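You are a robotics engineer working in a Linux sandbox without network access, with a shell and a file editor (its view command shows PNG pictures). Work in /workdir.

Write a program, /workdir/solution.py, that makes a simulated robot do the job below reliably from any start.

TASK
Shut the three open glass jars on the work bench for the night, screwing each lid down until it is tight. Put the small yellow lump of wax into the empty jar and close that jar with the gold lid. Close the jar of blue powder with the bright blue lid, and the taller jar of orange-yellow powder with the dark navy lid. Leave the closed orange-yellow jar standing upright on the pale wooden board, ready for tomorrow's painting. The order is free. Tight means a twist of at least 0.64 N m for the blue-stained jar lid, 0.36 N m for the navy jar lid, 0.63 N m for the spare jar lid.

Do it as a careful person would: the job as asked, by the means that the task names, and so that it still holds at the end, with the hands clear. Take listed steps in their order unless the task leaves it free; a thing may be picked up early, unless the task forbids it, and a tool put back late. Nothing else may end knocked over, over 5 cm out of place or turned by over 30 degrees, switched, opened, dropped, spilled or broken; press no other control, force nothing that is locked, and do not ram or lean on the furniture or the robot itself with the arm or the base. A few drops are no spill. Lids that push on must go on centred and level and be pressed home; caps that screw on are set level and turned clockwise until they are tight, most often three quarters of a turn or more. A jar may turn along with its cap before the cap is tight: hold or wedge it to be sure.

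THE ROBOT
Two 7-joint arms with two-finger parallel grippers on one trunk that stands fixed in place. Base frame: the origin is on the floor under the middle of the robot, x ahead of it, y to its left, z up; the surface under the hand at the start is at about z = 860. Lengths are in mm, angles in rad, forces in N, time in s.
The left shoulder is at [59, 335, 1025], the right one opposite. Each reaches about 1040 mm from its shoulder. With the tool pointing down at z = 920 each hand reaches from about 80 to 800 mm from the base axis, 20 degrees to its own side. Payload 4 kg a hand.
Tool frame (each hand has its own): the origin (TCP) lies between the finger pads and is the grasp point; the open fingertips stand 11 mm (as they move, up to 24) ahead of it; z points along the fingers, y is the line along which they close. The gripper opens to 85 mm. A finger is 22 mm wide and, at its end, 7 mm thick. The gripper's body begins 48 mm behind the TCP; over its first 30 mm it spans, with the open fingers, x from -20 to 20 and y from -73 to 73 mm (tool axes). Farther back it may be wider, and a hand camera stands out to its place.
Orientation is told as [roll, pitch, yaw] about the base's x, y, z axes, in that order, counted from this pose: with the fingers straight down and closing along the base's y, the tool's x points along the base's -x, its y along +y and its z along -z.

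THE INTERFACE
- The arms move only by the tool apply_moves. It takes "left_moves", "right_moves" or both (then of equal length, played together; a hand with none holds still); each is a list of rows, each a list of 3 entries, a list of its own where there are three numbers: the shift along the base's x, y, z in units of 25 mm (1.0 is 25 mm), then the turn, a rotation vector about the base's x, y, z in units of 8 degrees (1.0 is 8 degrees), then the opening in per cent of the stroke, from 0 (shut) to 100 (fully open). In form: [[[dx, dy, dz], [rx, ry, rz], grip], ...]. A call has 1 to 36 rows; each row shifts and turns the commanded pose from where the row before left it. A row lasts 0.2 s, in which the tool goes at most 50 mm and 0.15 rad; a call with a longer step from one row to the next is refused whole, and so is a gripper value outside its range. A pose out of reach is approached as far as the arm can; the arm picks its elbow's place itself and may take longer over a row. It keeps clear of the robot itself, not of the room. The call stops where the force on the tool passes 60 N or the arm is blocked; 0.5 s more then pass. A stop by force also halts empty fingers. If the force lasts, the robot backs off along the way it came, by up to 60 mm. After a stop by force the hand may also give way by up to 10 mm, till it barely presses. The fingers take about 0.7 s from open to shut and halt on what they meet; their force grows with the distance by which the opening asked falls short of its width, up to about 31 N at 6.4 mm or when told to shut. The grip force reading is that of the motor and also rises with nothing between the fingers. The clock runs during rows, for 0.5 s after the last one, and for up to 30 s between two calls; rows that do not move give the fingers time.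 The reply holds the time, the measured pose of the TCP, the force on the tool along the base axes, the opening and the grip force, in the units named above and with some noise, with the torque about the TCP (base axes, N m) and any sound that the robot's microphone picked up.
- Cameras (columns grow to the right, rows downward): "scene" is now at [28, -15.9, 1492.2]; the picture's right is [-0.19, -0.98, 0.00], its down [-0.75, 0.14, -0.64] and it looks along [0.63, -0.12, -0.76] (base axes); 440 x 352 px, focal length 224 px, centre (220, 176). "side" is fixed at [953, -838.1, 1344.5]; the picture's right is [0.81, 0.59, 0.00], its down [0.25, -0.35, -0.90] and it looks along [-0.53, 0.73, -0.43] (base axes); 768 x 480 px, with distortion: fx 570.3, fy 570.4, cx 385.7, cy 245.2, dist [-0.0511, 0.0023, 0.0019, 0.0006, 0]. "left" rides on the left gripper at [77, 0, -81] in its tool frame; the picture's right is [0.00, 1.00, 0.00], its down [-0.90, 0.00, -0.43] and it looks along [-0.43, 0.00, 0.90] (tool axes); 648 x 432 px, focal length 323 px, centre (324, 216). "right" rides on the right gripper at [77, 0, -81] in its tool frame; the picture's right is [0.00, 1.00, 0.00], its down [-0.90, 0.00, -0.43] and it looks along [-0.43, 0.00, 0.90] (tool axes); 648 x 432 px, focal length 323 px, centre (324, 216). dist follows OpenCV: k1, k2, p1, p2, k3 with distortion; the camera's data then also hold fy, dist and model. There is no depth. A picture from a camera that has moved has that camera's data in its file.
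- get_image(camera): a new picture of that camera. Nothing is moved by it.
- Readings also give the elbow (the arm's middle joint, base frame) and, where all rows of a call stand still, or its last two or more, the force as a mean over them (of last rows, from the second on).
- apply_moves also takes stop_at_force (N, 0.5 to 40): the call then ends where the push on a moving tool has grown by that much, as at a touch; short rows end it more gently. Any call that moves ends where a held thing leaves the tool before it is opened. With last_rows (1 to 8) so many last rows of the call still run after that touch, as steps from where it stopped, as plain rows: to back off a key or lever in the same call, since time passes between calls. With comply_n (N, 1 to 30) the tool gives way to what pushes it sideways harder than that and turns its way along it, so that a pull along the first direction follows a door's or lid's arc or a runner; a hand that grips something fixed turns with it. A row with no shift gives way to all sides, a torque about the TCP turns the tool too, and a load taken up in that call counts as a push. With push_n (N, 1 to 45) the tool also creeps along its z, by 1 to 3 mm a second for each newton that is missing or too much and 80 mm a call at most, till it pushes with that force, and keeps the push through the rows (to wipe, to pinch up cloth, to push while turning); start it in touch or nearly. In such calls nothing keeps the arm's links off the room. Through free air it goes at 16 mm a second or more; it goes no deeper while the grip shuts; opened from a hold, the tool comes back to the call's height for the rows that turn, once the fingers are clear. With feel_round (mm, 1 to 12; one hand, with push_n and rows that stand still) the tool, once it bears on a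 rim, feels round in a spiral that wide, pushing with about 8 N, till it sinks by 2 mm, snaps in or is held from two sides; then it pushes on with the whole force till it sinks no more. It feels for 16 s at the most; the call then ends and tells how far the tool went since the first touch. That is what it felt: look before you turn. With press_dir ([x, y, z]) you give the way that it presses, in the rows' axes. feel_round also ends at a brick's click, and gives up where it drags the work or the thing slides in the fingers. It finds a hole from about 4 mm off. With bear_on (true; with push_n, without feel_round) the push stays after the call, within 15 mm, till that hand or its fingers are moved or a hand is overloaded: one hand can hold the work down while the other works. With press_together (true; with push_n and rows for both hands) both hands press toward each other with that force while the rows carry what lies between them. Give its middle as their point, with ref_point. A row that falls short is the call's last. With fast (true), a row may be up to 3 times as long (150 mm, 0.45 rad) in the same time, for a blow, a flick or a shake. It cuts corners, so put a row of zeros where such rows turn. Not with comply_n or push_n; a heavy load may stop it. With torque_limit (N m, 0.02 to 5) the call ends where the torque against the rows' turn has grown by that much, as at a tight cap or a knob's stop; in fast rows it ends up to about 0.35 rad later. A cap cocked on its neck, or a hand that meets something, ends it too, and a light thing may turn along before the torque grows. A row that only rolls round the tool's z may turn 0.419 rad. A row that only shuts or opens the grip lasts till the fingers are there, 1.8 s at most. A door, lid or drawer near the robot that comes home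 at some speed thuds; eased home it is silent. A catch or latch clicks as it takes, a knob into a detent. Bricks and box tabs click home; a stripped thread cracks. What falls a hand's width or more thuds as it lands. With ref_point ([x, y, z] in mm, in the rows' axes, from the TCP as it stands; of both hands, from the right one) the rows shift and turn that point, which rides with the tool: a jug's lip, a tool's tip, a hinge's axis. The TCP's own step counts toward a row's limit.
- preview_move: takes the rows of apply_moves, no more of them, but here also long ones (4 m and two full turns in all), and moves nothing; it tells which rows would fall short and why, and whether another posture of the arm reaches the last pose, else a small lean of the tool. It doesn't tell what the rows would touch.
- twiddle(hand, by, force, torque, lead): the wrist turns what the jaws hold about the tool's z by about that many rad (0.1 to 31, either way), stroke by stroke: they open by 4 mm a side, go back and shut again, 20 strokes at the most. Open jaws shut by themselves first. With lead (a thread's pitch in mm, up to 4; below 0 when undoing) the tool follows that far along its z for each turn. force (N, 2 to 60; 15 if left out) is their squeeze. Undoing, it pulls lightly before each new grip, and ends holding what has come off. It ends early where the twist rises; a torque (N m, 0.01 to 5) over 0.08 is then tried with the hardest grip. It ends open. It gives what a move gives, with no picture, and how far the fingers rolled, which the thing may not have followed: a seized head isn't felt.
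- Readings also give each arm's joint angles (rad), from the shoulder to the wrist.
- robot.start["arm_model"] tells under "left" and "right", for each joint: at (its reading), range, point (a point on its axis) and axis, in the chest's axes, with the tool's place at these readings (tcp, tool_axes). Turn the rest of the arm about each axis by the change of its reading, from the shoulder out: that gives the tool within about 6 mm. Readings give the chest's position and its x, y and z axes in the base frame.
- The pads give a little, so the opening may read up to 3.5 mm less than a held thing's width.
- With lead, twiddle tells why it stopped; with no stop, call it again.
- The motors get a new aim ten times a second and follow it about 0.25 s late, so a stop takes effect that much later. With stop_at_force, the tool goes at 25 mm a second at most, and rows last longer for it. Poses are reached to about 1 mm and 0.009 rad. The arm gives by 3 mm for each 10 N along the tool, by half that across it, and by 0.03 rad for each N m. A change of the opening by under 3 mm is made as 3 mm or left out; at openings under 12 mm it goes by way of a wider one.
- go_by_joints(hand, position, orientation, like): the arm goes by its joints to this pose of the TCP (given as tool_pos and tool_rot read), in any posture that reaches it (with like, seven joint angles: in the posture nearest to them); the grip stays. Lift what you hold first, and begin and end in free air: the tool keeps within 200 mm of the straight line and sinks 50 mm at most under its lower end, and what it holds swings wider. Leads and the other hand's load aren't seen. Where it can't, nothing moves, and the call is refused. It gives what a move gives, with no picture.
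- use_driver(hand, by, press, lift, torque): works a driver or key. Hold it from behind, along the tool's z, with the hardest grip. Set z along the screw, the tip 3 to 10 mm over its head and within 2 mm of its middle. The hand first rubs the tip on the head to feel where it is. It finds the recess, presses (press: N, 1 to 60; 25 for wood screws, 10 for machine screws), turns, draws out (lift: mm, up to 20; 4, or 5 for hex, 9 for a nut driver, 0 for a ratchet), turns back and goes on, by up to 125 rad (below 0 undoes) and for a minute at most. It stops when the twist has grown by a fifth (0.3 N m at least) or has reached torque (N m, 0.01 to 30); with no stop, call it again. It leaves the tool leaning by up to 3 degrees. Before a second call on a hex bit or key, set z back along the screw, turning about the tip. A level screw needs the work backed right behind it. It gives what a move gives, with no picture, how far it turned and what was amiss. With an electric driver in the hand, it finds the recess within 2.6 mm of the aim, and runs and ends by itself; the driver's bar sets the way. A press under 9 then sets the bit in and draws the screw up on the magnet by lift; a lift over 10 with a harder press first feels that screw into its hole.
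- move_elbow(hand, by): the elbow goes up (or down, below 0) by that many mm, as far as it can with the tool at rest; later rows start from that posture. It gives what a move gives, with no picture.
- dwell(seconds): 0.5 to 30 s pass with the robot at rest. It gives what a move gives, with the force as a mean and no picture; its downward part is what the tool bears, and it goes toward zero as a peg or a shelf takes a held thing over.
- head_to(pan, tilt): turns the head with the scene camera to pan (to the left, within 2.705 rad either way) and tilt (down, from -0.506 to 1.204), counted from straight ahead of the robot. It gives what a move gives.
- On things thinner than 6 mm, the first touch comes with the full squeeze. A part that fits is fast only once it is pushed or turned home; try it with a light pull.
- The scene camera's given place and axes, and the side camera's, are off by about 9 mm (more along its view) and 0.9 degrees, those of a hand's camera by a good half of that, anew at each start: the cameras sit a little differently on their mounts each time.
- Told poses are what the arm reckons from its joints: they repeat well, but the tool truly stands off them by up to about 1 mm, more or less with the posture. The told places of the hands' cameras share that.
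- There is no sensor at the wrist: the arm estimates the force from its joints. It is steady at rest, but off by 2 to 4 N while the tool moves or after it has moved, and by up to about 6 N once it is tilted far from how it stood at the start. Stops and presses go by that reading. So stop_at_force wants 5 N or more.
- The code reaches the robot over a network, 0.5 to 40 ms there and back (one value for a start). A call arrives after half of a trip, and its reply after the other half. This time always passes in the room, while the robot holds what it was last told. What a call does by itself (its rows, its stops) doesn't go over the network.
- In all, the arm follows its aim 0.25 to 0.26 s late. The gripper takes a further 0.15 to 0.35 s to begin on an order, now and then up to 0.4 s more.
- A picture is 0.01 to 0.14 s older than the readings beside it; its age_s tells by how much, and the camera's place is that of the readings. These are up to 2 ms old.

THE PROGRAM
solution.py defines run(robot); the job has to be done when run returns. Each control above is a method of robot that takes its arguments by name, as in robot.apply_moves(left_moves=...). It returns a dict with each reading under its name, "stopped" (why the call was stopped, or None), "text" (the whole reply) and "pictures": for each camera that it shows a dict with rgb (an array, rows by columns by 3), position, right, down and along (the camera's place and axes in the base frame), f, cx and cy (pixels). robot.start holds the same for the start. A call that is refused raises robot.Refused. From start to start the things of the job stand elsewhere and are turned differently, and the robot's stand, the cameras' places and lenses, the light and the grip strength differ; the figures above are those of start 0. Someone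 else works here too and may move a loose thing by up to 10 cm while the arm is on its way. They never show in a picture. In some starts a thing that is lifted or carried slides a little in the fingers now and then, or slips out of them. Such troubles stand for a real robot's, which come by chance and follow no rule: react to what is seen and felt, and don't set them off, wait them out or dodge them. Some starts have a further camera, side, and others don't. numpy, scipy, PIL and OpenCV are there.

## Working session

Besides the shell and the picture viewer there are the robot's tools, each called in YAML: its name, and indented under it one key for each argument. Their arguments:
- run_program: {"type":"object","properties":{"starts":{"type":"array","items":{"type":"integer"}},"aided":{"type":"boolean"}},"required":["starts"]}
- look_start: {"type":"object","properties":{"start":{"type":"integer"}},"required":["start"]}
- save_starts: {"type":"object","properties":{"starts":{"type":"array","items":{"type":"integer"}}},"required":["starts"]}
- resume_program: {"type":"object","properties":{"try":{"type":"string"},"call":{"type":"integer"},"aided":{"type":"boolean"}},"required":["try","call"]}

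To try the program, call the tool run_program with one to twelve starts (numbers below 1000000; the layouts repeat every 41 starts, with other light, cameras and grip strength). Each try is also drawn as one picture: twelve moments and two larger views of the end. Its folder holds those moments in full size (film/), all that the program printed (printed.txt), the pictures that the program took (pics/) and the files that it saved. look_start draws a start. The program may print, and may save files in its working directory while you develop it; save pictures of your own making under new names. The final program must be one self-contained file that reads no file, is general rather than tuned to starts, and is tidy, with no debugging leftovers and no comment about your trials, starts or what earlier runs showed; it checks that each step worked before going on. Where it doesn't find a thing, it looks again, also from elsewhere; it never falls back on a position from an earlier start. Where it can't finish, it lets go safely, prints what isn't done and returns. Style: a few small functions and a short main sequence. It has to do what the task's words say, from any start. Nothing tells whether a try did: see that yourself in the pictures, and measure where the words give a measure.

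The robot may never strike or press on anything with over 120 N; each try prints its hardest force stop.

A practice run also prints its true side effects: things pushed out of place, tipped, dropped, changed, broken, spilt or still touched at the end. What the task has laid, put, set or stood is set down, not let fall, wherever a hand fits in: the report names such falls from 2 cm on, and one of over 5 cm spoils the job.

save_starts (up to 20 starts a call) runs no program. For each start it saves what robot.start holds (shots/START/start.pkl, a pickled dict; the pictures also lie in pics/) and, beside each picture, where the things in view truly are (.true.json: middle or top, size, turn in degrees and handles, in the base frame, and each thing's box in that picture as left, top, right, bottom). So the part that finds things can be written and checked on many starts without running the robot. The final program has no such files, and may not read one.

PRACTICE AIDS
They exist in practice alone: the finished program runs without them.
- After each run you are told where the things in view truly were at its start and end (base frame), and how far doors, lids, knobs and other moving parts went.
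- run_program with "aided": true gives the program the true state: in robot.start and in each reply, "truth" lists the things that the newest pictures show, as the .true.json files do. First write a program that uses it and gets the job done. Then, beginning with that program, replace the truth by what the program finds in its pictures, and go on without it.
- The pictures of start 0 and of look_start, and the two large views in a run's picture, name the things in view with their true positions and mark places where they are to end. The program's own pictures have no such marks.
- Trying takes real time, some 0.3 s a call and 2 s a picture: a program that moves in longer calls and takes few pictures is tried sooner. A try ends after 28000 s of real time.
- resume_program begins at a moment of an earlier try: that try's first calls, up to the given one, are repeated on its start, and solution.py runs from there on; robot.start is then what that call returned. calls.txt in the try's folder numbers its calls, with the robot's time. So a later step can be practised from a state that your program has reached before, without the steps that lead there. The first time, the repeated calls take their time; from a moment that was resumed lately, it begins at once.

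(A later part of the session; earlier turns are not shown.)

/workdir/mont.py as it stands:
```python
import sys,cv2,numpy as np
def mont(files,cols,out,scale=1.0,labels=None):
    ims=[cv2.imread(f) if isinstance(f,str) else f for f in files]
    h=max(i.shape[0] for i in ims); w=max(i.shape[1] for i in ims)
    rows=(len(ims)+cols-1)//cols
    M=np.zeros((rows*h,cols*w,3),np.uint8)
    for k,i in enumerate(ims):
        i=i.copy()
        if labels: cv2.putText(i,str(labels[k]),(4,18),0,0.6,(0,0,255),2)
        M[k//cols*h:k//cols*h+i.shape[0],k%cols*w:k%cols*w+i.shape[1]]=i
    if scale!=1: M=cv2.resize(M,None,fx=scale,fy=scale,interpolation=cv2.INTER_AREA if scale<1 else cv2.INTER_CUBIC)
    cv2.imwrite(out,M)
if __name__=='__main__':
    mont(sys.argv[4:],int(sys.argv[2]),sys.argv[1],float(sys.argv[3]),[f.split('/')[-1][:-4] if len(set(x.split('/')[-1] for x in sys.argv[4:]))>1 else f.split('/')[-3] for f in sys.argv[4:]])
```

View /workdir/v/a.png

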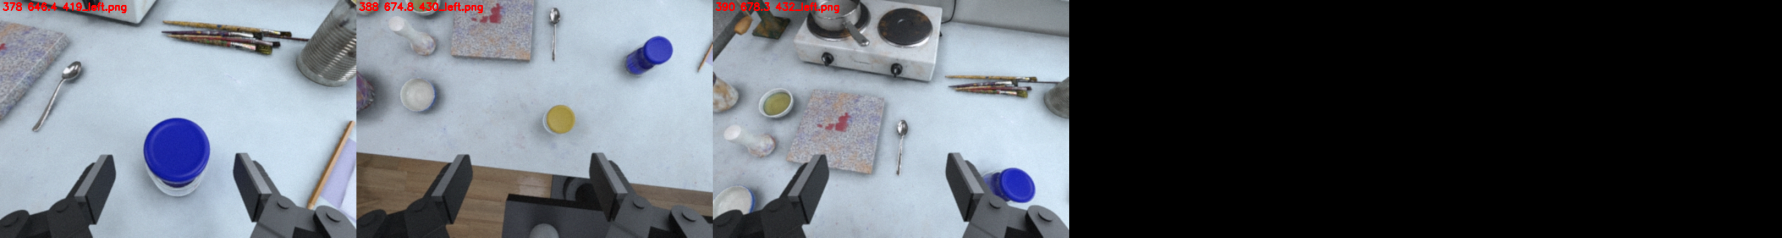

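```bash
cd /workdir; cmp solution.py final_v048.py && echo same; ls -la runs | grep -E '050_'; ls -laR runs/050_start414 runs/050_start416 2>&1 | head -30
```

```text
same
drwxr-xr-x   4 agent agent 4096 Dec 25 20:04 050_start410
drwxr-xr-x   4 agent agent 4096 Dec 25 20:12 050_start411
drwxr-xr-x   4 agent agent 4096 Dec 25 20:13 050_start412
drwxr-xr-x   4 agent agent 4096 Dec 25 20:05 050_start413
drwxr-xr-x   4 agent agent 4096 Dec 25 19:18 050_start414
drwxr-xr-x   4 agent agent 4096 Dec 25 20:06 050_start415
drwxr-xr-x   4 agent agent 4096 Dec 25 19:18 050_start416
drwxr-xr-x   4 agent agent 4096 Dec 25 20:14 050_start417
drwxr-xr-x   4 agent agent 4096 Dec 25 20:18 050_start418
drwxr-xr-x   4 agent agent 4096 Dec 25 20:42 050_start419
drwxr-xr-x   4 agent agent 4096 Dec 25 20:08 050_start420
drwxr-xr-x   4 agent agent 4096 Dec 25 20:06 050_start421
runs/050_start414:
total 96
drwxr-xr-x   4 agent agent  4096 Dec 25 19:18 .
drwxr-xr-x 172 agent agent  4096 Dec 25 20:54 ..
drwxr-xr-x   2 agent agent 20480 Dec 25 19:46 .link
drwxr-xr-x   2 agent agent 12288 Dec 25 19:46 pics
-rw-r--r--   1 agent agent   185 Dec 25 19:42 printed.txt
-rw-r--r--   1 agent agent 48481 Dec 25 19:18 solution.py

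runs/050_start414/.link:
total 2516
drwxr-xr-x 2 agent agent 20480 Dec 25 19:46 .
drwxr-xr-x 4 agent agent  4096 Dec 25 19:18 ..
-rw-r--r-- 1 agent agent  3205 Jan  1  1970 answer0
-rw-r--r-- 1 agent agent  1577 Jan  1  1970 answer1
-rw-r--r-- 1 agent agent  1595 Jan  1  1970 answer10
-rw-r--r-- 1 agent agent  1883 Jan  1  1970 answer100
-rw-r--r-- 1 agent agent  1885 Jan  1  1970 answer101
-rw-r--r-- 1 agent agent  1719 Jan  1  1970 answer102
-rw-r--r-- 1 agent agent    88 Jan  1  1970 answer103
-rw-r--r-- 1 agent agent    88 Jan  1  1970 answer104
-rw-r--r-- 1 agent agent  1743 Jan  1  1970 answer105
-rw-r--r-- 1 agent agent  1593 Jan  1  1970 answer106
-rw-r--r-- 1 agent agent  1881 Jan  1  1970 answer107
-rw-r--r-- 1 agent agent  1725 Jan  1  1970 answer108
-rw-r--r-- 1 agent agent  1721 Jan  1  1970 answer109
-rw-r--r-- 1 agent agent    86 Jan  1  1970 answer11
-rw-r--r-- 1 agent agent    88 Jan  1  1970 answer110
-rw-r--r-- 1 agent agent  1589 Jan  1  1970 answer111
-rw-r--r-- 1 agent agent    88 Jan  1  1970 answer112
```

run_program:
  starts: [422,423,424,425,426,428,455,457]
  aided: false

```text
start 422: the program ran to its end; ended at 600 s after 359 calls; force stops 0; side effects: none; picture: runs/053_start422/film.png
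truly, at the start (base frame, mm): wax lump middle [499.0, -67.0, 865.0], turned -53.0 degrees; spare jar middle [374.0, 329.0, 903.0], turned -32.0 degrees; blue pigment jar middle [702.0, 256.0, 903.0], turned -69.0 degrees; ochre pigment jar middle [709.0, 110.0, 918.0], turned 80.0 degrees; birch painting panel middle [749.0, -304.0, 869.0], turned -110.0 degrees; navy jar lid middle [540.0, 50.0, 865.0], turned -90.0 degrees; spare jar lid middle [480.0, 300.0, 865.0], turned -90.0 degrees; blue-stained jar lid middle [580.0, 350.0, 865.0], turned -90.0 degrees; lilac tissue middle [699.0, -53.0, 860.0], its own corners [[677.0, 24.0, 860.0], [626.0, -84.0, 860.0], [721.0, -129.0, 860.0], [772.0, -21.0, 860.0]], 100% lying open; white tissue middle [697.0, -74.0, 861.0], its own corners [[668.0, 0.0, 861.0], [627.0, -112.0, 860.0], [725.0, -148.0, 860.0], [766.0, -36.0, 862.0]], 100% lying open; pencil middle [721.0, 8.0, 863.0], turned 157.0 degrees
truly, at the end (base frame, mm): wax lump middle [373.0, 326.0, 870.0], turned -50.0 degrees; spare jar middle [373.0, 328.0, 903.0], turned -37.0 degrees; blue pigment jar middle [697.0, 256.0, 903.0], turned -77.0 degrees; ochre pigment jar middle [750.0, -309.0, 936.0], turned 84.0 degrees; birch painting panel middle [749.0, -304.0, 869.0], turned -110.0 degrees; spare jar lid middle [373.0, 328.0, 943.0], turned 178.0 degrees; recipe card middle [430.0, -580.0, 860.0], its own corners [[388.0, -519.0, 860.0], [397.0, -646.0, 860.0], [472.0, -641.0, 860.0], [463.0, -514.0, 860.0]], 100% lying open; batch stamp middle [580.0, -520.0, 899.0], turned -90.0 degrees; blue-stained jar lid middle [697.0, 256.0, 943.0], turned 125.0 degrees; navy jar lid middle [750.0, -309.0, 991.0], turned 159.0 degrees
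truly, parts that move: right hot plate heat dial turns from 210 (shut) to 0 (open) degrees: 210 at the start, 210 to 210 on the way, 210 at the end
The navy lid is tight: 0.95 N m felt, 0.36 N m wanted.
The gold lid is tight: 1.11 N m felt, 0.63 N m wanted.
The bright blue lid is tight: 1.20 N m felt, 0.64 N m wanted.

start 423: the program ran to its end; ended at 930 s after 474 calls; force stops 0; side effects: none; picture: runs/053_start423/film.png
truly, at the start (base frame, mm): wax lump middle [408.0, -344.0, 865.0], turned -19.0 degrees; spare jar middle [324.0, 57.0, 903.0], turned -59.0 degrees; blue pigment jar middle [644.0, 208.0, 903.0], turned -83.0 degrees; ochre pigment jar middle [614.0, 95.0, 918.0], turned -63.0 degrees; birch painting panel middle [862.0, -416.0, 869.0], turned -101.0 degrees; navy jar lid middle [490.0, -50.0, 865.0], turned -90.0 degrees; spare jar lid middle [430.0, 200.0, 865.0], turned -90.0 degrees; blue-stained jar lid middle [530.0, 250.0, 865.0], turned -90.0 degrees
truly, at the end (base frame, mm): wax lump middle [327.0, 69.0, 870.0], turned -17.0 degrees; spare jar middle [323.0, 57.0, 903.0], turned -71.0 degrees; blue pigment jar middle [645.0, 209.0, 903.0], turned -84.0 degrees; ochre pigment jar middle [864.0, -421.0, 936.0], turned -61.0 degrees; birch painting panel middle [862.0, -416.0, 869.0], turned -101.0 degrees; batch stamp middle [530.0, -620.0, 899.0], turned -90.0 degrees; weighing dish middle [450.0, 640.0, 875.0], turned -90.0 degrees; blue-stained jar lid middle [645.0, 209.0, 943.0], turned -174.0 degrees; spare jar lid middle [323.0, 57.0, 943.0], turned 177.0 degrees; recipe card middle [380.0, -680.0, 860.0], its own corners [[338.0, -619.0, 860.0], [346.0, -746.0, 860.0], [422.0, -741.0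, 860.0], [413.0, -614.0, 860.0]], 100% lying open
truly, parts that move: right hot plate heat dial turns from 210 (shut) to 0 (open) degrees: 210 at the start, 210 to 210 on the way, 210 at the end; timer dial turns from 0 (shut) to 355 (open) degrees: 0 at the start, 0 to 0 on the way, 0 at the end; left hot plate heat dial turns from 210 (shut) to 0 (open) degrees: 210 at the start, 210 to 210 on the way, 210 at the end
The navy lid is tight: 1.07 N m felt, 0.36 N m wanted.
While trying to put the wax into the empty jar: the empty jar slid down in the fingers.
While trying to put the wax into the empty jar: the empty jar slid down in the fingers.
The gold lid is tight: 1.21 N m felt, 0.63 N m wanted.
The bright blue lid is tight: 1.17 N m felt, 0.64 N m wanted.

start 424: the program ran to its end; ended at 672 s after 410 calls; force stops 0; side effects: none; picture: runs/053_start424/film.png
truly, at the start (base frame, mm): wax lump middle [463.0, -342.0, 865.0], turned -103.0 degrees; spare jar middle [613.0, 32.0, 903.0], turned 152.0 degrees; blue pigment jar middle [606.0, 240.0, 903.0], turned 62.0 degrees; ochre pigment jar middle [543.0, -242.0, 918.0], turned -50.0 degrees; birch painting panel middle [513.0, -490.0, 869.0], turned -172.0 degrees; dried dye root middle [556.0, -238.0, 951.0], turned -74.0 degrees; dried dye root middle [564.0, -238.0, 952.0], turned -79.0 degrees; spare jar lid middle [380.0, 200.0, 865.0], turned -90.0 degrees; blue-stained jar lid middle [480.0, 250.0, 865.0], turned -90.0 degrees; navy jar lid middle [440.0, -50.0, 865.0], turned -90.0 degrees; white tissue middle [597.0, -174.0, 861.0], its own corners [[568.0, -100.0, 861.0], [527.0, -212.0, 860.0], [625.0, -248.0, 860.0], [666.0, -136.0, 862.0]], 100% lying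 open; lilac tissue middle [599.0, -153.0, 860.0], its own corners [[577.0, -76.0, 860.0], [526.0, -185.0, 860.0], [621.0, -229.0, 860.0], [672.0, -121.0, 860.0]], 100% lying open; pencil middle [621.0, -92.0, 863.0], turned 157.0 degrees; pigment spoon middle [600.0, 325.0, 867.0], turned 5.0 degrees; typed paper slip middle [730.0, 59.0, 860.0], its own corners [[734.0, 76.0, 860.0], [721.0, 45.0, 860.0], [726.0, 43.0, 860.0], [739.0, 74.0, 860.0]], 100% lying open
truly, at the end (base frame, mm): wax lump middle [614.0, 31.0, 870.0], turned -127.0 degrees; spare jar middle [613.0, 32.0, 903.0], turned 151.0 degrees; blue pigment jar middle [608.0, 239.0, 903.0], turned 48.0 degrees; ochre pigment jar middle [519.0, -489.0, 936.0], turned -55.0 degrees; birch painting panel middle [513.0, -490.0, 869.0], turned -172.0 degrees; navy jar lid middle [519.0, -489.0, 991.0], turned 179.0 degrees; blue-stained jar lid middle [608.0, 239.0, 943.0], turned 172.0 degrees; batch stamp middle [480.0, -620.0, 899.0], turned -90.0 degrees; weighing dish middle [400.0, 640.0, 875.0], turned -90.0 degrees; granite grinding slab middle [615.0, 485.0, 870.0], turned -87.0 degrees; pigment spoon middle [600.0, 325.0, 867.0], turned 5.0 degrees; porcelain muller middle [535.0, 660.0, 911.0], turned -90.0 degrees; recipe card middle [330.0, -680.0, 860.0], its own corners [[288.0, -619.0, 860.0], [296.0, -746.0, 860.0], [372.0, -741.0, 860.0], [363.0, -614.0, 860.0]], 100% lying open
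truly, parts that move: right hot plate heat dial turns from 210 (shut) to 0 (open) degrees: 210 at the start, 210 to 210 on the way, 210 at the end; left hot plate heat dial turns from 210 (shut) to 0 (open) degrees: 210 at the start, 210 to 210 on the way, 210 at the end
The navy lid is tight: 0.90 N m felt, 0.36 N m wanted.
The gold lid is tight: 1.13 N m felt, 0.63 N m wanted.
The bright blue lid is tight: 1.17 N m felt, 0.64 N m wanted.

start 425: the program ran to its end; ended at 540 s after 310 calls; force stops 0; side effects: none; picture: runs/053_start425/film.png
truly, at the start (base frame, mm): wax lump middle [595.0, 89.0, 865.0], turned -148.0 degrees; spare jar middle [462.0, 97.0, 903.0], turned 9.0 degrees; blue pigment jar middle [659.0, 288.0, 903.0], turned 154.0 degrees; ochre pigment jar middle [784.0, -172.0, 918.0], turned -84.0 degrees; birch painting panel middle [608.0, -281.0, 869.0], turned 173.0 degrees; navy jar lid middle [490.0, 0.0, 865.0], turned -90.0 degrees; spare jar lid middle [430.0, 250.0, 865.0], turned -90.0 degrees; blue-stained jar lid middle [530.0, 300.0, 865.0], turned -90.0 degrees; white tissue middle [647.0, -124.0, 861.0], its own corners [[618.0, -50.0, 861.0], [577.0, -162.0, 860.0], [675.0, -198.0, 860.0], [716.0, -86.0, 862.0]], 100% lying open; lilac tissue middle [649.0, -103.0, 860.0], its own corners [[627.0, -26.0, 860.0], [576.0, -135.0, 860.0], [671.0, -179.0, 860.0], [722.0, -71.0, 860.0]], 100% lying open; pencil middle [671.0, -42.0, 863.0], turned 157.0 degrees
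truly, at the end (base frame, mm): wax lump middle [448.0, 98.0, 870.0], turned -162.0 degrees; spare jar middle [461.0, 93.0, 903.0], turned -3.0 degrees; blue pigment jar middle [659.0, 287.0, 903.0], turned 153.0 degrees; ochre pigment jar middle [613.0, -281.0, 936.0], turned -88.0 degrees; birch painting panel middle [608.0, -281.0, 869.0], turned 173.0 degrees; navy jar lid middle [613.0, -281.0, 991.0], turned -161.0 degrees; batch stamp middle [530.0, -570.0, 899.0], turned -90.0 degrees; blue-stained jar lid middle [659.0, 287.0, 943.0], turned 139.0 degrees; spare jar lid middle [461.0, 93.0, 943.0], turned 179.0 degrees; recipe card middle [380.0, -630.0, 860.0], its own corners [[338.0, -569.0, 860.0], [346.0, -696.0, 860.0], [422.0, -691.0, 860.0], [413.0, -564.0, 860.0]], 100% lying open; weighing dish middle [450.0, 690.0, 875.0], turned -90.0 degrees
truly, parts that move: right hot plate heat dial turns from 210 (shut) to 0 (open) degrees: 210 at the start, 210 to 210 on the way, 210 at the end
The navy lid is tight: 0.88 N m felt, 0.36 N m wanted.
The gold lid is tight: 1.22 N m felt, 0.63 N m wanted.
The bright blue lid is tight: 1.14 N m felt, 0.64 N m wanted.

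start 426: the program ran to its end; ended at 806 s after 442 calls; force stops 0; side effects: none; picture: runs/053_start426/film.png
truly, at the start (base frame, mm): wax lump middle [301.0, -3.0, 865.0], turned -94.0 degrees; spare jar middle [295.0, 83.0, 903.0], turned -161.0 degrees; blue pigment jar middle [530.0, 75.0, 903.0], turned 40.0 degrees; ochre pigment jar middle [611.0, -300.0, 918.0], turned 23.0 degrees; birch painting panel middle [421.0, -303.0, 869.0], turned 74.0 degrees; spare jar lid middle [380.0, 200.0, 865.0], turned -90.0 degrees; navy jar lid middle [440.0, -50.0, 865.0], turned -90.0 degrees; blue-stained jar lid middle [480.0, 250.0, 865.0], turned -90.0 degrees; white tissue middle [597.0, -174.0, 861.0], its own corners [[568.0, -100.0, 861.0], [527.0, -212.0, 860.0], [625.0, -248.0, 860.0], [666.0, -136.0, 862.0]], 100% lying open; lilac tissue middle [599.0, -153.0, 860.0], its own corners [[577.0, -76.0, 860.0], [526.0, -185.0, 860.0], [621.0, -229.0, 860.0], [672.0, -121.0, 860.0]], 100% lying open
truly, at the end (base frame, mm): wax lump middle [297.0, 82.0, 870.0], turned -96.0 degrees; spare jar middle [299.0, 81.0, 903.0], turned -170.0 degrees; blue pigment jar middle [526.0, 73.0, 903.0], turned 32.0 degrees; ochre pigment jar middle [423.0, -301.0, 936.0], turned 21.0 degrees; birch painting panel middle [421.0, -303.0, 869.0], turned 74.0 degrees; navy jar lid middle [423.0, -301.0, 991.0], turned 180.0 degrees; batch stamp middle [480.0, -620.0, 899.0], turned -90.0 degrees; weighing dish middle [400.0, 640.0, 875.0], turned -90.0 degrees; spare jar lid middle [299.0, 81.0, 943.0], turned 171.0 degrees; granite grinding slab middle [615.0, 485.0, 870.0], turned -87.0 degrees; pigment spoon middle [600.0, 325.0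, 867.0], turned 5.0 degrees; porcelain muller middle [535.0, 660.0, 911.0], turned -90.0 degrees; recipe card middle [330.0, -680.0, 860.0], its own corners [[288.0, -619.0, 860.0], [296.0, -746.0, 860.0], [372.0, -741.0, 860.0], [363.0, -614.0, 860.0]], 100% lying open; blue-stained jar lid middle [526.0, 73.0, 943.0], turned 171.0 degrees
truly, parts that move: right hot plate heat dial turns from 210 (shut) to 0 (open) degrees: 210 at the start, 210 to 210 on the way, 210 at the end; left hot plate heat dial turns from 210 (shut) to 0 (open) degrees: 210 at the start, 210 to 210 on the way, 210 at the end
The navy lid is tight: 0.76 N m felt, 0.36 N m wanted.
While trying to close the jar with the wax: the gold lid is not over its jar.
The gold lid is tight: 1.14 N m felt, 0.63 N m wanted.
The bright blue lid is tight: 1.22 N m felt, 0.64 N m wanted.

start 428: the program ran to its end; ended at 594 s after 359 calls; force stops 0; side effects: none; picture: runs/053_start428/film.png
truly, at the start (base frame, mm): wax lump middle [539.0, -363.0, 865.0], turned 18.0 degrees; spare jar middle [407.0, 101.0, 903.0], turned -146.0 degrees; blue pigment jar middle [721.0, 135.0, 903.0], turned -139.0 degrees; ochre pigment jar middle [804.0, -168.0, 918.0], turned 155.0 degrees; birch painting panel middle [701.0, -351.0, 869.0], turned 150.0 degrees; spare jar lid middle [480.0, 250.0, 865.0], turned -90.0 degrees; navy jar lid middle [540.0, 0.0, 865.0], turned -90.0 degrees; blue-stained jar lid middle [580.0, 300.0, 865.0], turned -90.0 degrees; white tissue middle [697.0, -124.0, 861.0], its own corners [[668.0, -50.0, 861.0], [627.0, -162.0, 860.0], [725.0, -198.0, 860.0], [766.0, -86.0, 862.0]], 100% lying open; lilac tissue middle [699.0, -103.0, 860.0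], its own corners [[677.0, -26.0, 860.0], [626.0, -134.0, 860.0], [721.0, -179.0, 860.0], [772.0, -71.0, 860.0]], 100% lying open; pencil middle [721.0, -42.0, 863.0], turned 157.0 degrees
truly, at the end (base frame, mm): wax lump middle [418.0, 97.0, 870.0], turned -8.0 degrees; spare jar middle [407.0, 100.0, 903.0], turned -149.0 degrees; blue pigment jar middle [722.0, 134.0, 903.0], turned -142.0 degrees; ochre pigment jar middle [706.0, -354.0, 936.0], turned 156.0 degrees; birch painting panel middle [701.0, -351.0, 869.0], turned 150.0 degrees; spare jar lid middle [407.0, 100.0, 943.0], turned 178.0 degrees; navy jar lid middle [706.0, -354.0, 991.0], turned -175.0 degrees; batch stamp middle [580.0, -570.0, 899.0], turned -90.0 degrees; recipe card middle [430.0, -630.0, 860.0], its own corners [[388.0, -569.0, 860.0], [397.0, -696.0, 860.0], [472.0, -691.0, 860.0], [463.0, -564.0, 860.0]], 100% lying open
truly, parts that move: right hot plate heat dial turns from 210 (shut) to 0 (open) degrees: 210 at the start, 210 to 210 on the way, 210 at the end
The navy lid is tight: 0.98 N m felt, 0.36 N m wanted.
The gold lid is tight: 1.23 N m felt, 0.63 N m wanted.
The bright blue lid is tight: 1.20 N m felt, 0.64 N m wanted.

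start 455: the program ran to its end; ended at 632 s after 378 calls; force stops 0; side effects: none; picture: runs/053_start455/film.png
truly, at the start (base frame, mm): wax lump middle [310.0, -133.0, 865.0], turned -155.0 degrees; spare jar middle [634.0, 169.0, 903.0], turned 130.0 degrees; blue pigment jar middle [793.0, 387.0, 903.0], turned 128.0 degrees; ochre pigment jar middle [870.0, -138.0, 918.0], turned 49.0 degrees; birch painting panel middle [737.0, -256.0, 869.0], turned -87.0 degrees; navy jar lid middle [490.0, 50.0, 865.0], turned -90.0 degrees; spare jar lid middle [430.0, 300.0, 865.0], turned -90.0 degrees; blue-stained jar lid middle [530.0, 350.0, 865.0], turned -90.0 degrees; white tissue middle [647.0, -74.0, 861.0], its own corners [[618.0, 0.0, 861.0], [577.0, -112.0, 860.0], [675.0, -148.0, 860.0], [716.0, -36.0, 862.0]], 100% lying open; lilac tissue middle [649.0, -53.0, 860.0], its own corners [[627.0, 24.0, 860.0], [576.0, -85.0, 860.0], [671.0, -129.0, 860.0], [722.0, -21.0, 860.0]], 100% lying open
truly, at the end (base frame, mm): wax lump middle [640.0, 173.0, 870.0], turned -134.0 degrees; spare jar middle [634.0, 169.0, 903.0], turned 129.0 degrees; blue pigment jar middle [794.0, 386.0, 903.0], turned 121.0 degrees; ochre pigment jar middle [741.0, -257.0, 936.0], turned 31.0 degrees; birch painting panel middle [737.0, -256.0, 869.0], turned -87.0 degrees; batch stamp middle [530.0, -520.0, 899.0], turned -90.0 degrees; recipe card middle [380.0, -580.0, 860.0], its own corners [[338.0, -519.0, 860.0], [346.0, -646.0, 860.0], [422.0, -641.0, 860.0], [413.0, -514.0, 860.0]], 100% lying open; spare jar lid middle [634.0, 169.0, 943.0], turned 177.0 degrees; navy jar lid middle [741.0, -257.0, 991.0], turned 146.0 degrees
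truly, parts that move: right hot plate heat dial turns from 210 (shut) to 0 (open) degrees: 210 at the start, 210 to 210 on the way, 210 at the end
The navy lid is tight: 1.22 N m felt, 0.36 N m wanted.
The gold lid is tight: 1.14 N m felt, 0.63 N m wanted.
The bright blue lid is tight: 1.26 N m felt, 0.64 N m wanted.

start 457: the program ran to its end; ended at 1086 s after 550 calls; force stops 0; side effects: none; picture: runs/053_start457/film.png
truly, at the start (base frame, mm): wax lump middle [430.0, 133.0, 865.0], turned 38.0 degrees; spare jar middle [445.0, 201.0, 903.0], turned -105.0 degrees; blue pigment jar middle [882.0, 265.0, 903.0], turned 52.0 degrees; ochre pigment jar middle [703.0, -118.0, 918.0], turned -42.0 degrees; birch painting panel middle [703.0, -308.0, 869.0], turned -57.0 degrees; navy jar lid middle [340.0, 50.0, 865.0], turned -90.0 degrees; white tissue middle [497.0, -74.0, 861.0], its own corners [[468.0, 0.0, 861.0], [427.0, -112.0, 860.0], [525.0, -148.0, 860.0], [566.0, -36.0, 862.0]], 100% lying open; lilac tissue middle [499.0, -53.0, 860.0], its own corners [[477.0, 24.0, 860.0], [426.0, -84.0, 860.0], [521.0, -129.0, 860.0], [572.0, -21.0, 860.0]], 100% lying open; pencil middle [521.0, 8.0, 863.0], turned 157.0 degrees; blue-stained jar lid middle [380.0, 350.0, 865.0], turned -90.0 degrees; spare jar lid middle [280.0, 300.0, 865.0], turned -90.0 degrees; pigment spoon middle [500.0, 425.0, 867.0], turned 5.0 degrees; tin of yellow wax middle [711.0, 8.0, 918.0], turned -90.0 degrees; typed paper slip middle [630.0, 160.0, 860.0], its own corners [[634.0, 176.0, 860.0], [621.0, 145.0, 860.0], [626.0, 143.0, 860.0], [639.0, 174.0, 860.0]], 100% lying open
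truly, at the end (base frame, mm): wax lump middle [440.0, 198.0, 870.0], turned 48.0 degrees; spare jar middle [446.0, 201.0, 903.0], turned -106.0 degrees; blue pigment jar middle [885.0, 266.0, 903.0], turned 45.0 degrees; ochre pigment jar middle [705.0, -312.0, 936.0], turned -50.0 degrees; birch painting panel middle [703.0, -308.0, 869.0], turned -57.0 degrees; spare jar lid middle [446.0, 201.0, 943.0], turned -170.0 degrees; batch stamp middle [380.0, -520.0, 899.0], turned -90.0 degrees; pigment spoon middle [500.0, 425.0, 867.0], turned 5.0 degrees; sponge middle [530.0, -520.0, 876.0]; navy jar lid middle [705.0, -312.0, 991.0], turned -178.0 degrees; granite grinding slab middle [515.0, 585.0, 870.0], turned -87.0 degrees; recipe card middle [230.0, -580.0, 860.0], its own corners [[188.0, -519.0, 860.0], [197.0, -646.0, 860.0], [272.0, -641.0, 860.0], [263.0, -514.0, 860.0]], 100% lying open; right hot plate heat dial middle [698.0, 475.0, 903.0], turned to 210.0 degrees (shut 210.0, open 0.0)
truly, parts that move: right hot plate heat dial turns from 210 (shut) to 0 (open) degrees: 210 at the start, 210 to 210 on the way, 210 at the end; timer dial turns from 0 (shut) to 355 (open) degrees: 0 at the start, 0 to 0 on the way, 0 at the end
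The navy lid is tight: 0.83 N m felt, 0.36 N m wanted.
While trying to stand the orange-yellow jar on the board: the orange-yellow jar slid down in the fingers.
The gold lid is tight: 0.84 N m felt, 0.63 N m wanted.
While trying to close the blue jar: the blue jar slipped out of the fingers.
The bright blue lid is tight: 0.90 N m felt, 0.64 N m wanted.
While trying to put the blue jar back: the blue jar slipped out of the fingers.
```

```bash
cd /workdir; for s in 414 416; do echo == $s; cat runs/050_start$s/printed.txt; ls -lt --time-style=full-iso runs/050_start$s/pics | sed -n 2,3p; done; python - <<'E'
import glob,cv2,os,numpy as np
from mont import mont
ims=[];lab=[]
for s in (414,416):
    F=sorted(glob.glob(f'runs/050_start{s}/pics/*.png'),key=lambda f:int(os.path.basename(f).split('_')[0]))
    for f in F[-8:]:
        im=cv2.imread(f)
        if im is None: continue
        ims.append(cv2.resize(im,(648,432))); lab.append(f'{s} {os.path.basename(f)}')
mont(ims,4,'v/a.png',0.65,lab)
ims=[];lab=[]
for r in sorted(glob.glob('runs/053_start*')):
    f=sorted(glob.glob(r+'/film/*.png'))[-1]
    im=cv2.imread(f); h,w=im.shape[:2]
    im=im[int(.15*h):int(.78*h),70:570]
    ims.append(cv2.resize(im,(750,378),interpolation=cv2.INTER_CUBIC)); lab.append(r[14:]+' '+f.split('_')[-1])
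mont(ims,2,'v/b.png',1.0,lab)
E
```

```text
== 414
The navy lid is tight: 0.88 N m felt, 0.36 N m wanted.
The gold lid is tight: 1.11 N m felt, 0.63 N m wanted.
While trying to close the blue jar: the blue jar slid down in the fingers.
-rw-r--r-- 1 agent agent    192 1970-01-01 00:00:00.000000000 +0000 000_left.json
-rw-r--r-- 1 agent agent 397678 1970-01-01 00:00:00.000000000 +0000 000_left.png
== 416
The navy lid is tight: 0.76 N m felt, 0.36 N m wanted.
While trying to stand the orange-yellow jar on the board: the orange-yellow jar slid down in the fingers.
-rw-r--r-- 1 agent agent    192 1970-01-01 00:00:00.000000000 +0000 000_left.json
-rw-r--r-- 1 agent agent 439059 1970-01-01 00:00:00.000000000 +0000 000_left.png
```

View /workdir/v/a.png

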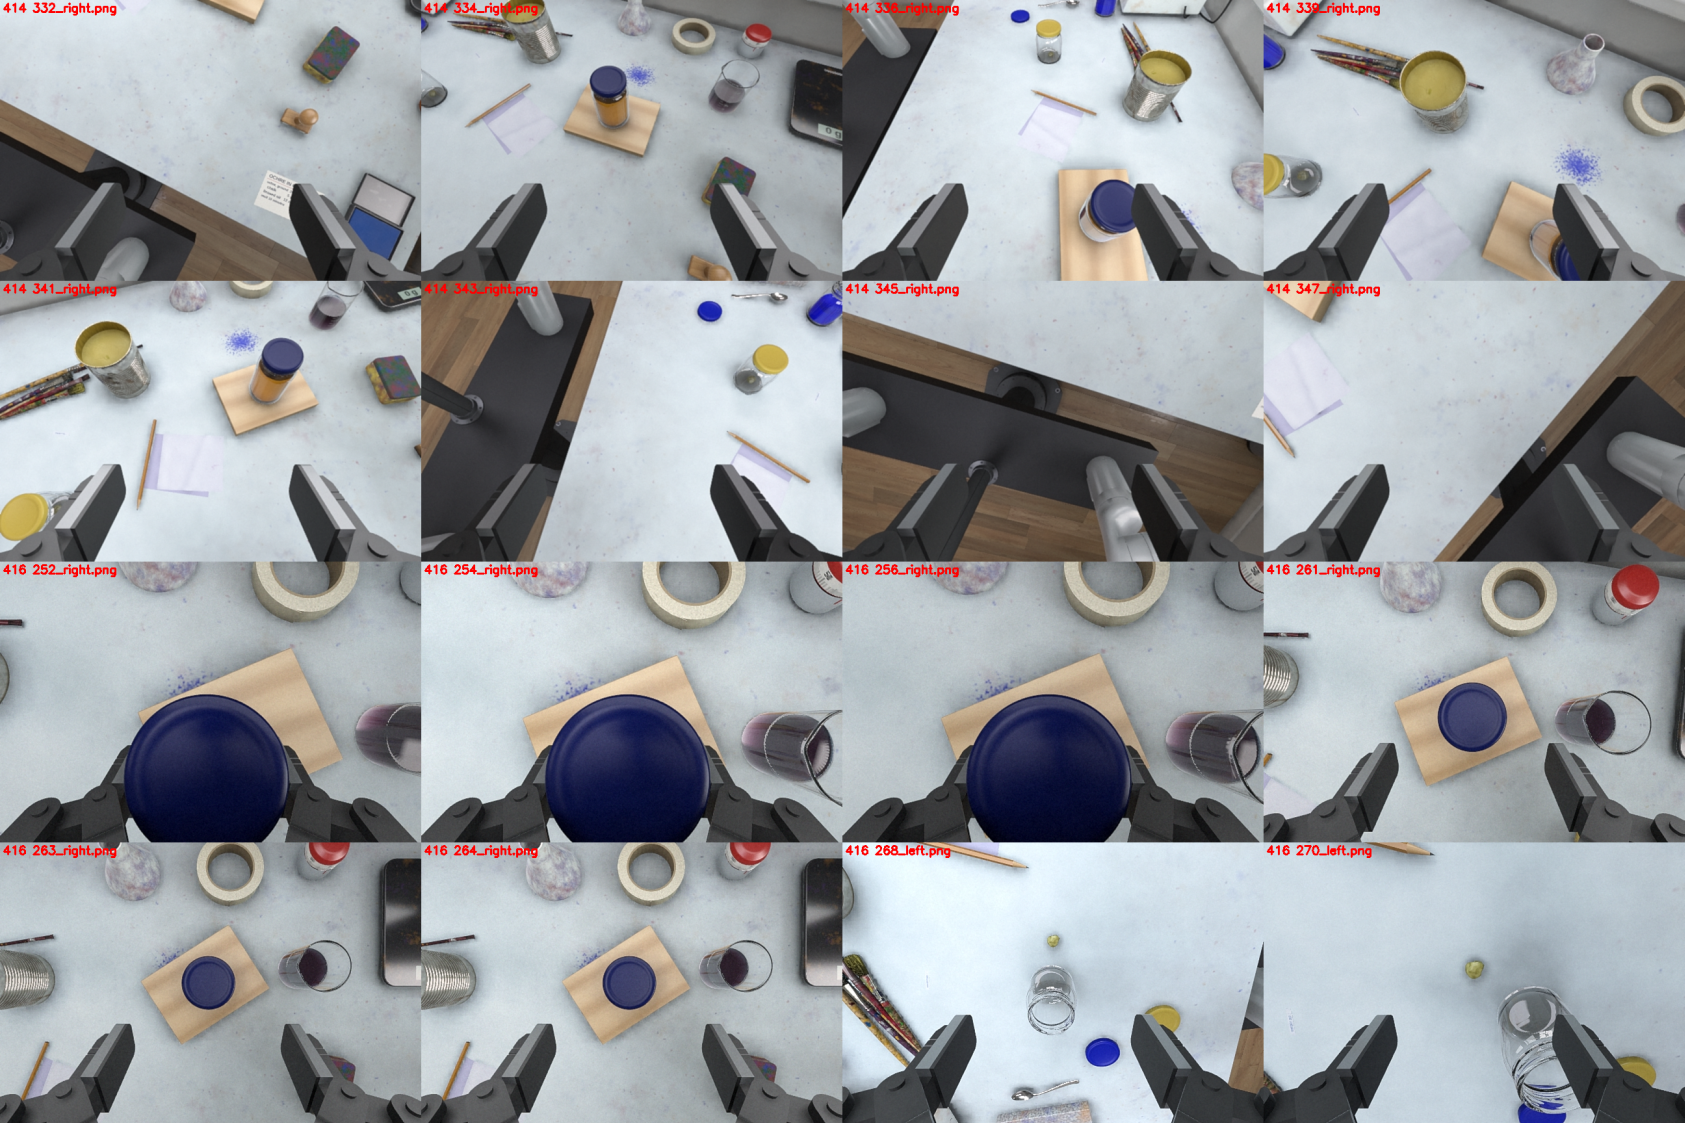

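View /workdir/v/b.png

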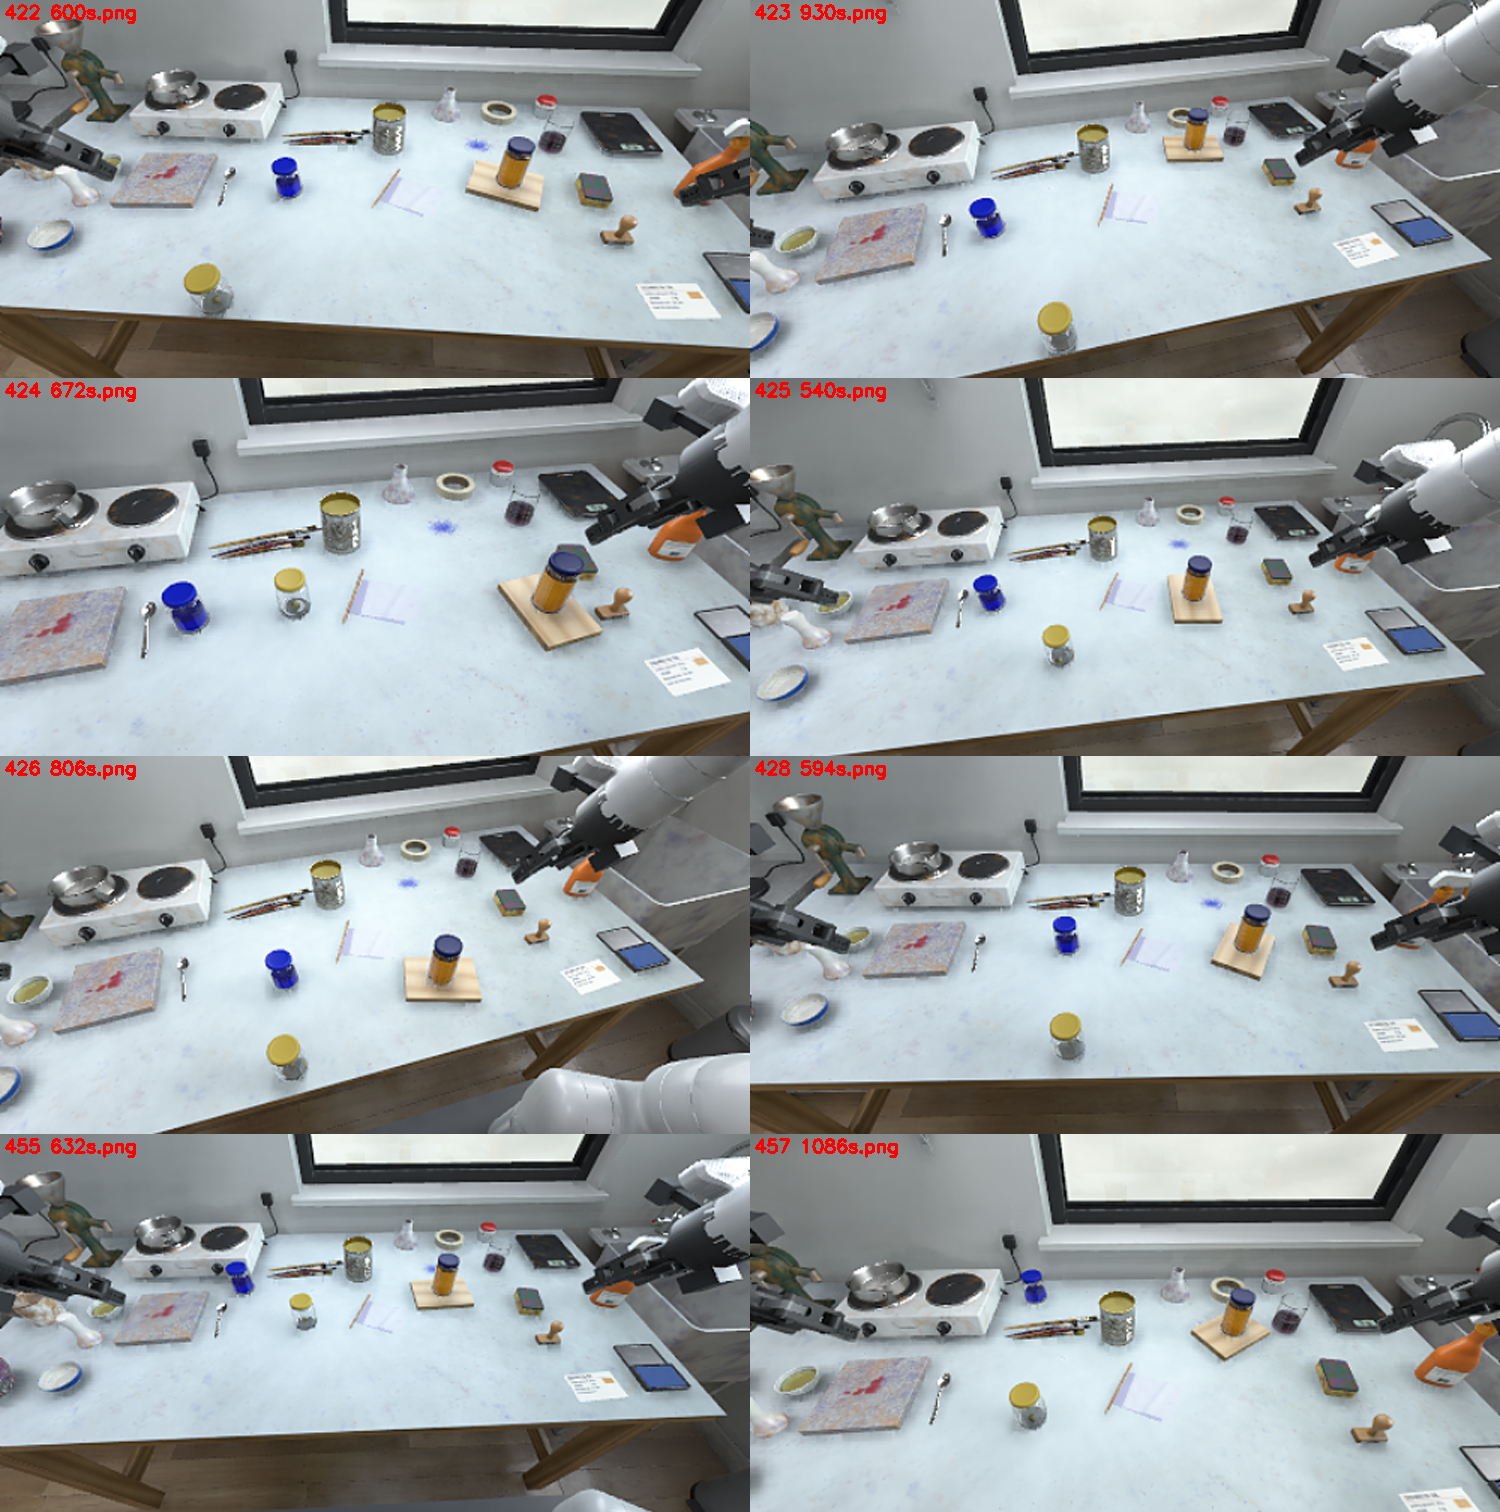

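```bash
cd /workdir && cmp solution.py final_v048.py && cmp solution.py runs/053_start457/solution.py && python -m py_compile solution.py && echo final-in-place; R=$(ls -d runs/048_* runs/049_* runs/050_* runs/053_* | grep -v -E '414|416'); echo $R | wc -w; for k in 'slid down' 'slipped out' 'slid down|slipped out' 'has been moved' 'lid (does not|is not)' 'force on the tool' 'Not done'; do echo "$k: $(for r in $R; do grep -qE "$k" $r/printed.txt && echo -n "${r##*start} "; done)"; done; for r in $R; do grep -c 'is tight' $r/printed.txt; done | sort | uniq -c; for l in navy gold 'bright blue'; do for r in $R; do grep "The $l lid is tight" $r/printed.txt; done | sort | head -1; done; grep -nE 'open\(|truth|pickle|imwrite' solution.py
```

```text
final-in-place
30
slid down: 354 401 402 412 418 419 423 457 
slipped out: 417 457 
slid down|slipped out: 354 401 402 412 417 418 419 423 457 
has been moved: 359 402 405 413 
lid (does not|is not): 419 426 
force on the tool: 411 
Not done: 
     30 3
The navy lid is tight: 0.72 N m felt, 0.36 N m wanted.
The gold lid is tight: 0.80 N m felt, 0.63 N m wanted.
The bright blue lid is tight: 0.84 N m felt, 0.64 N m wanted.
```

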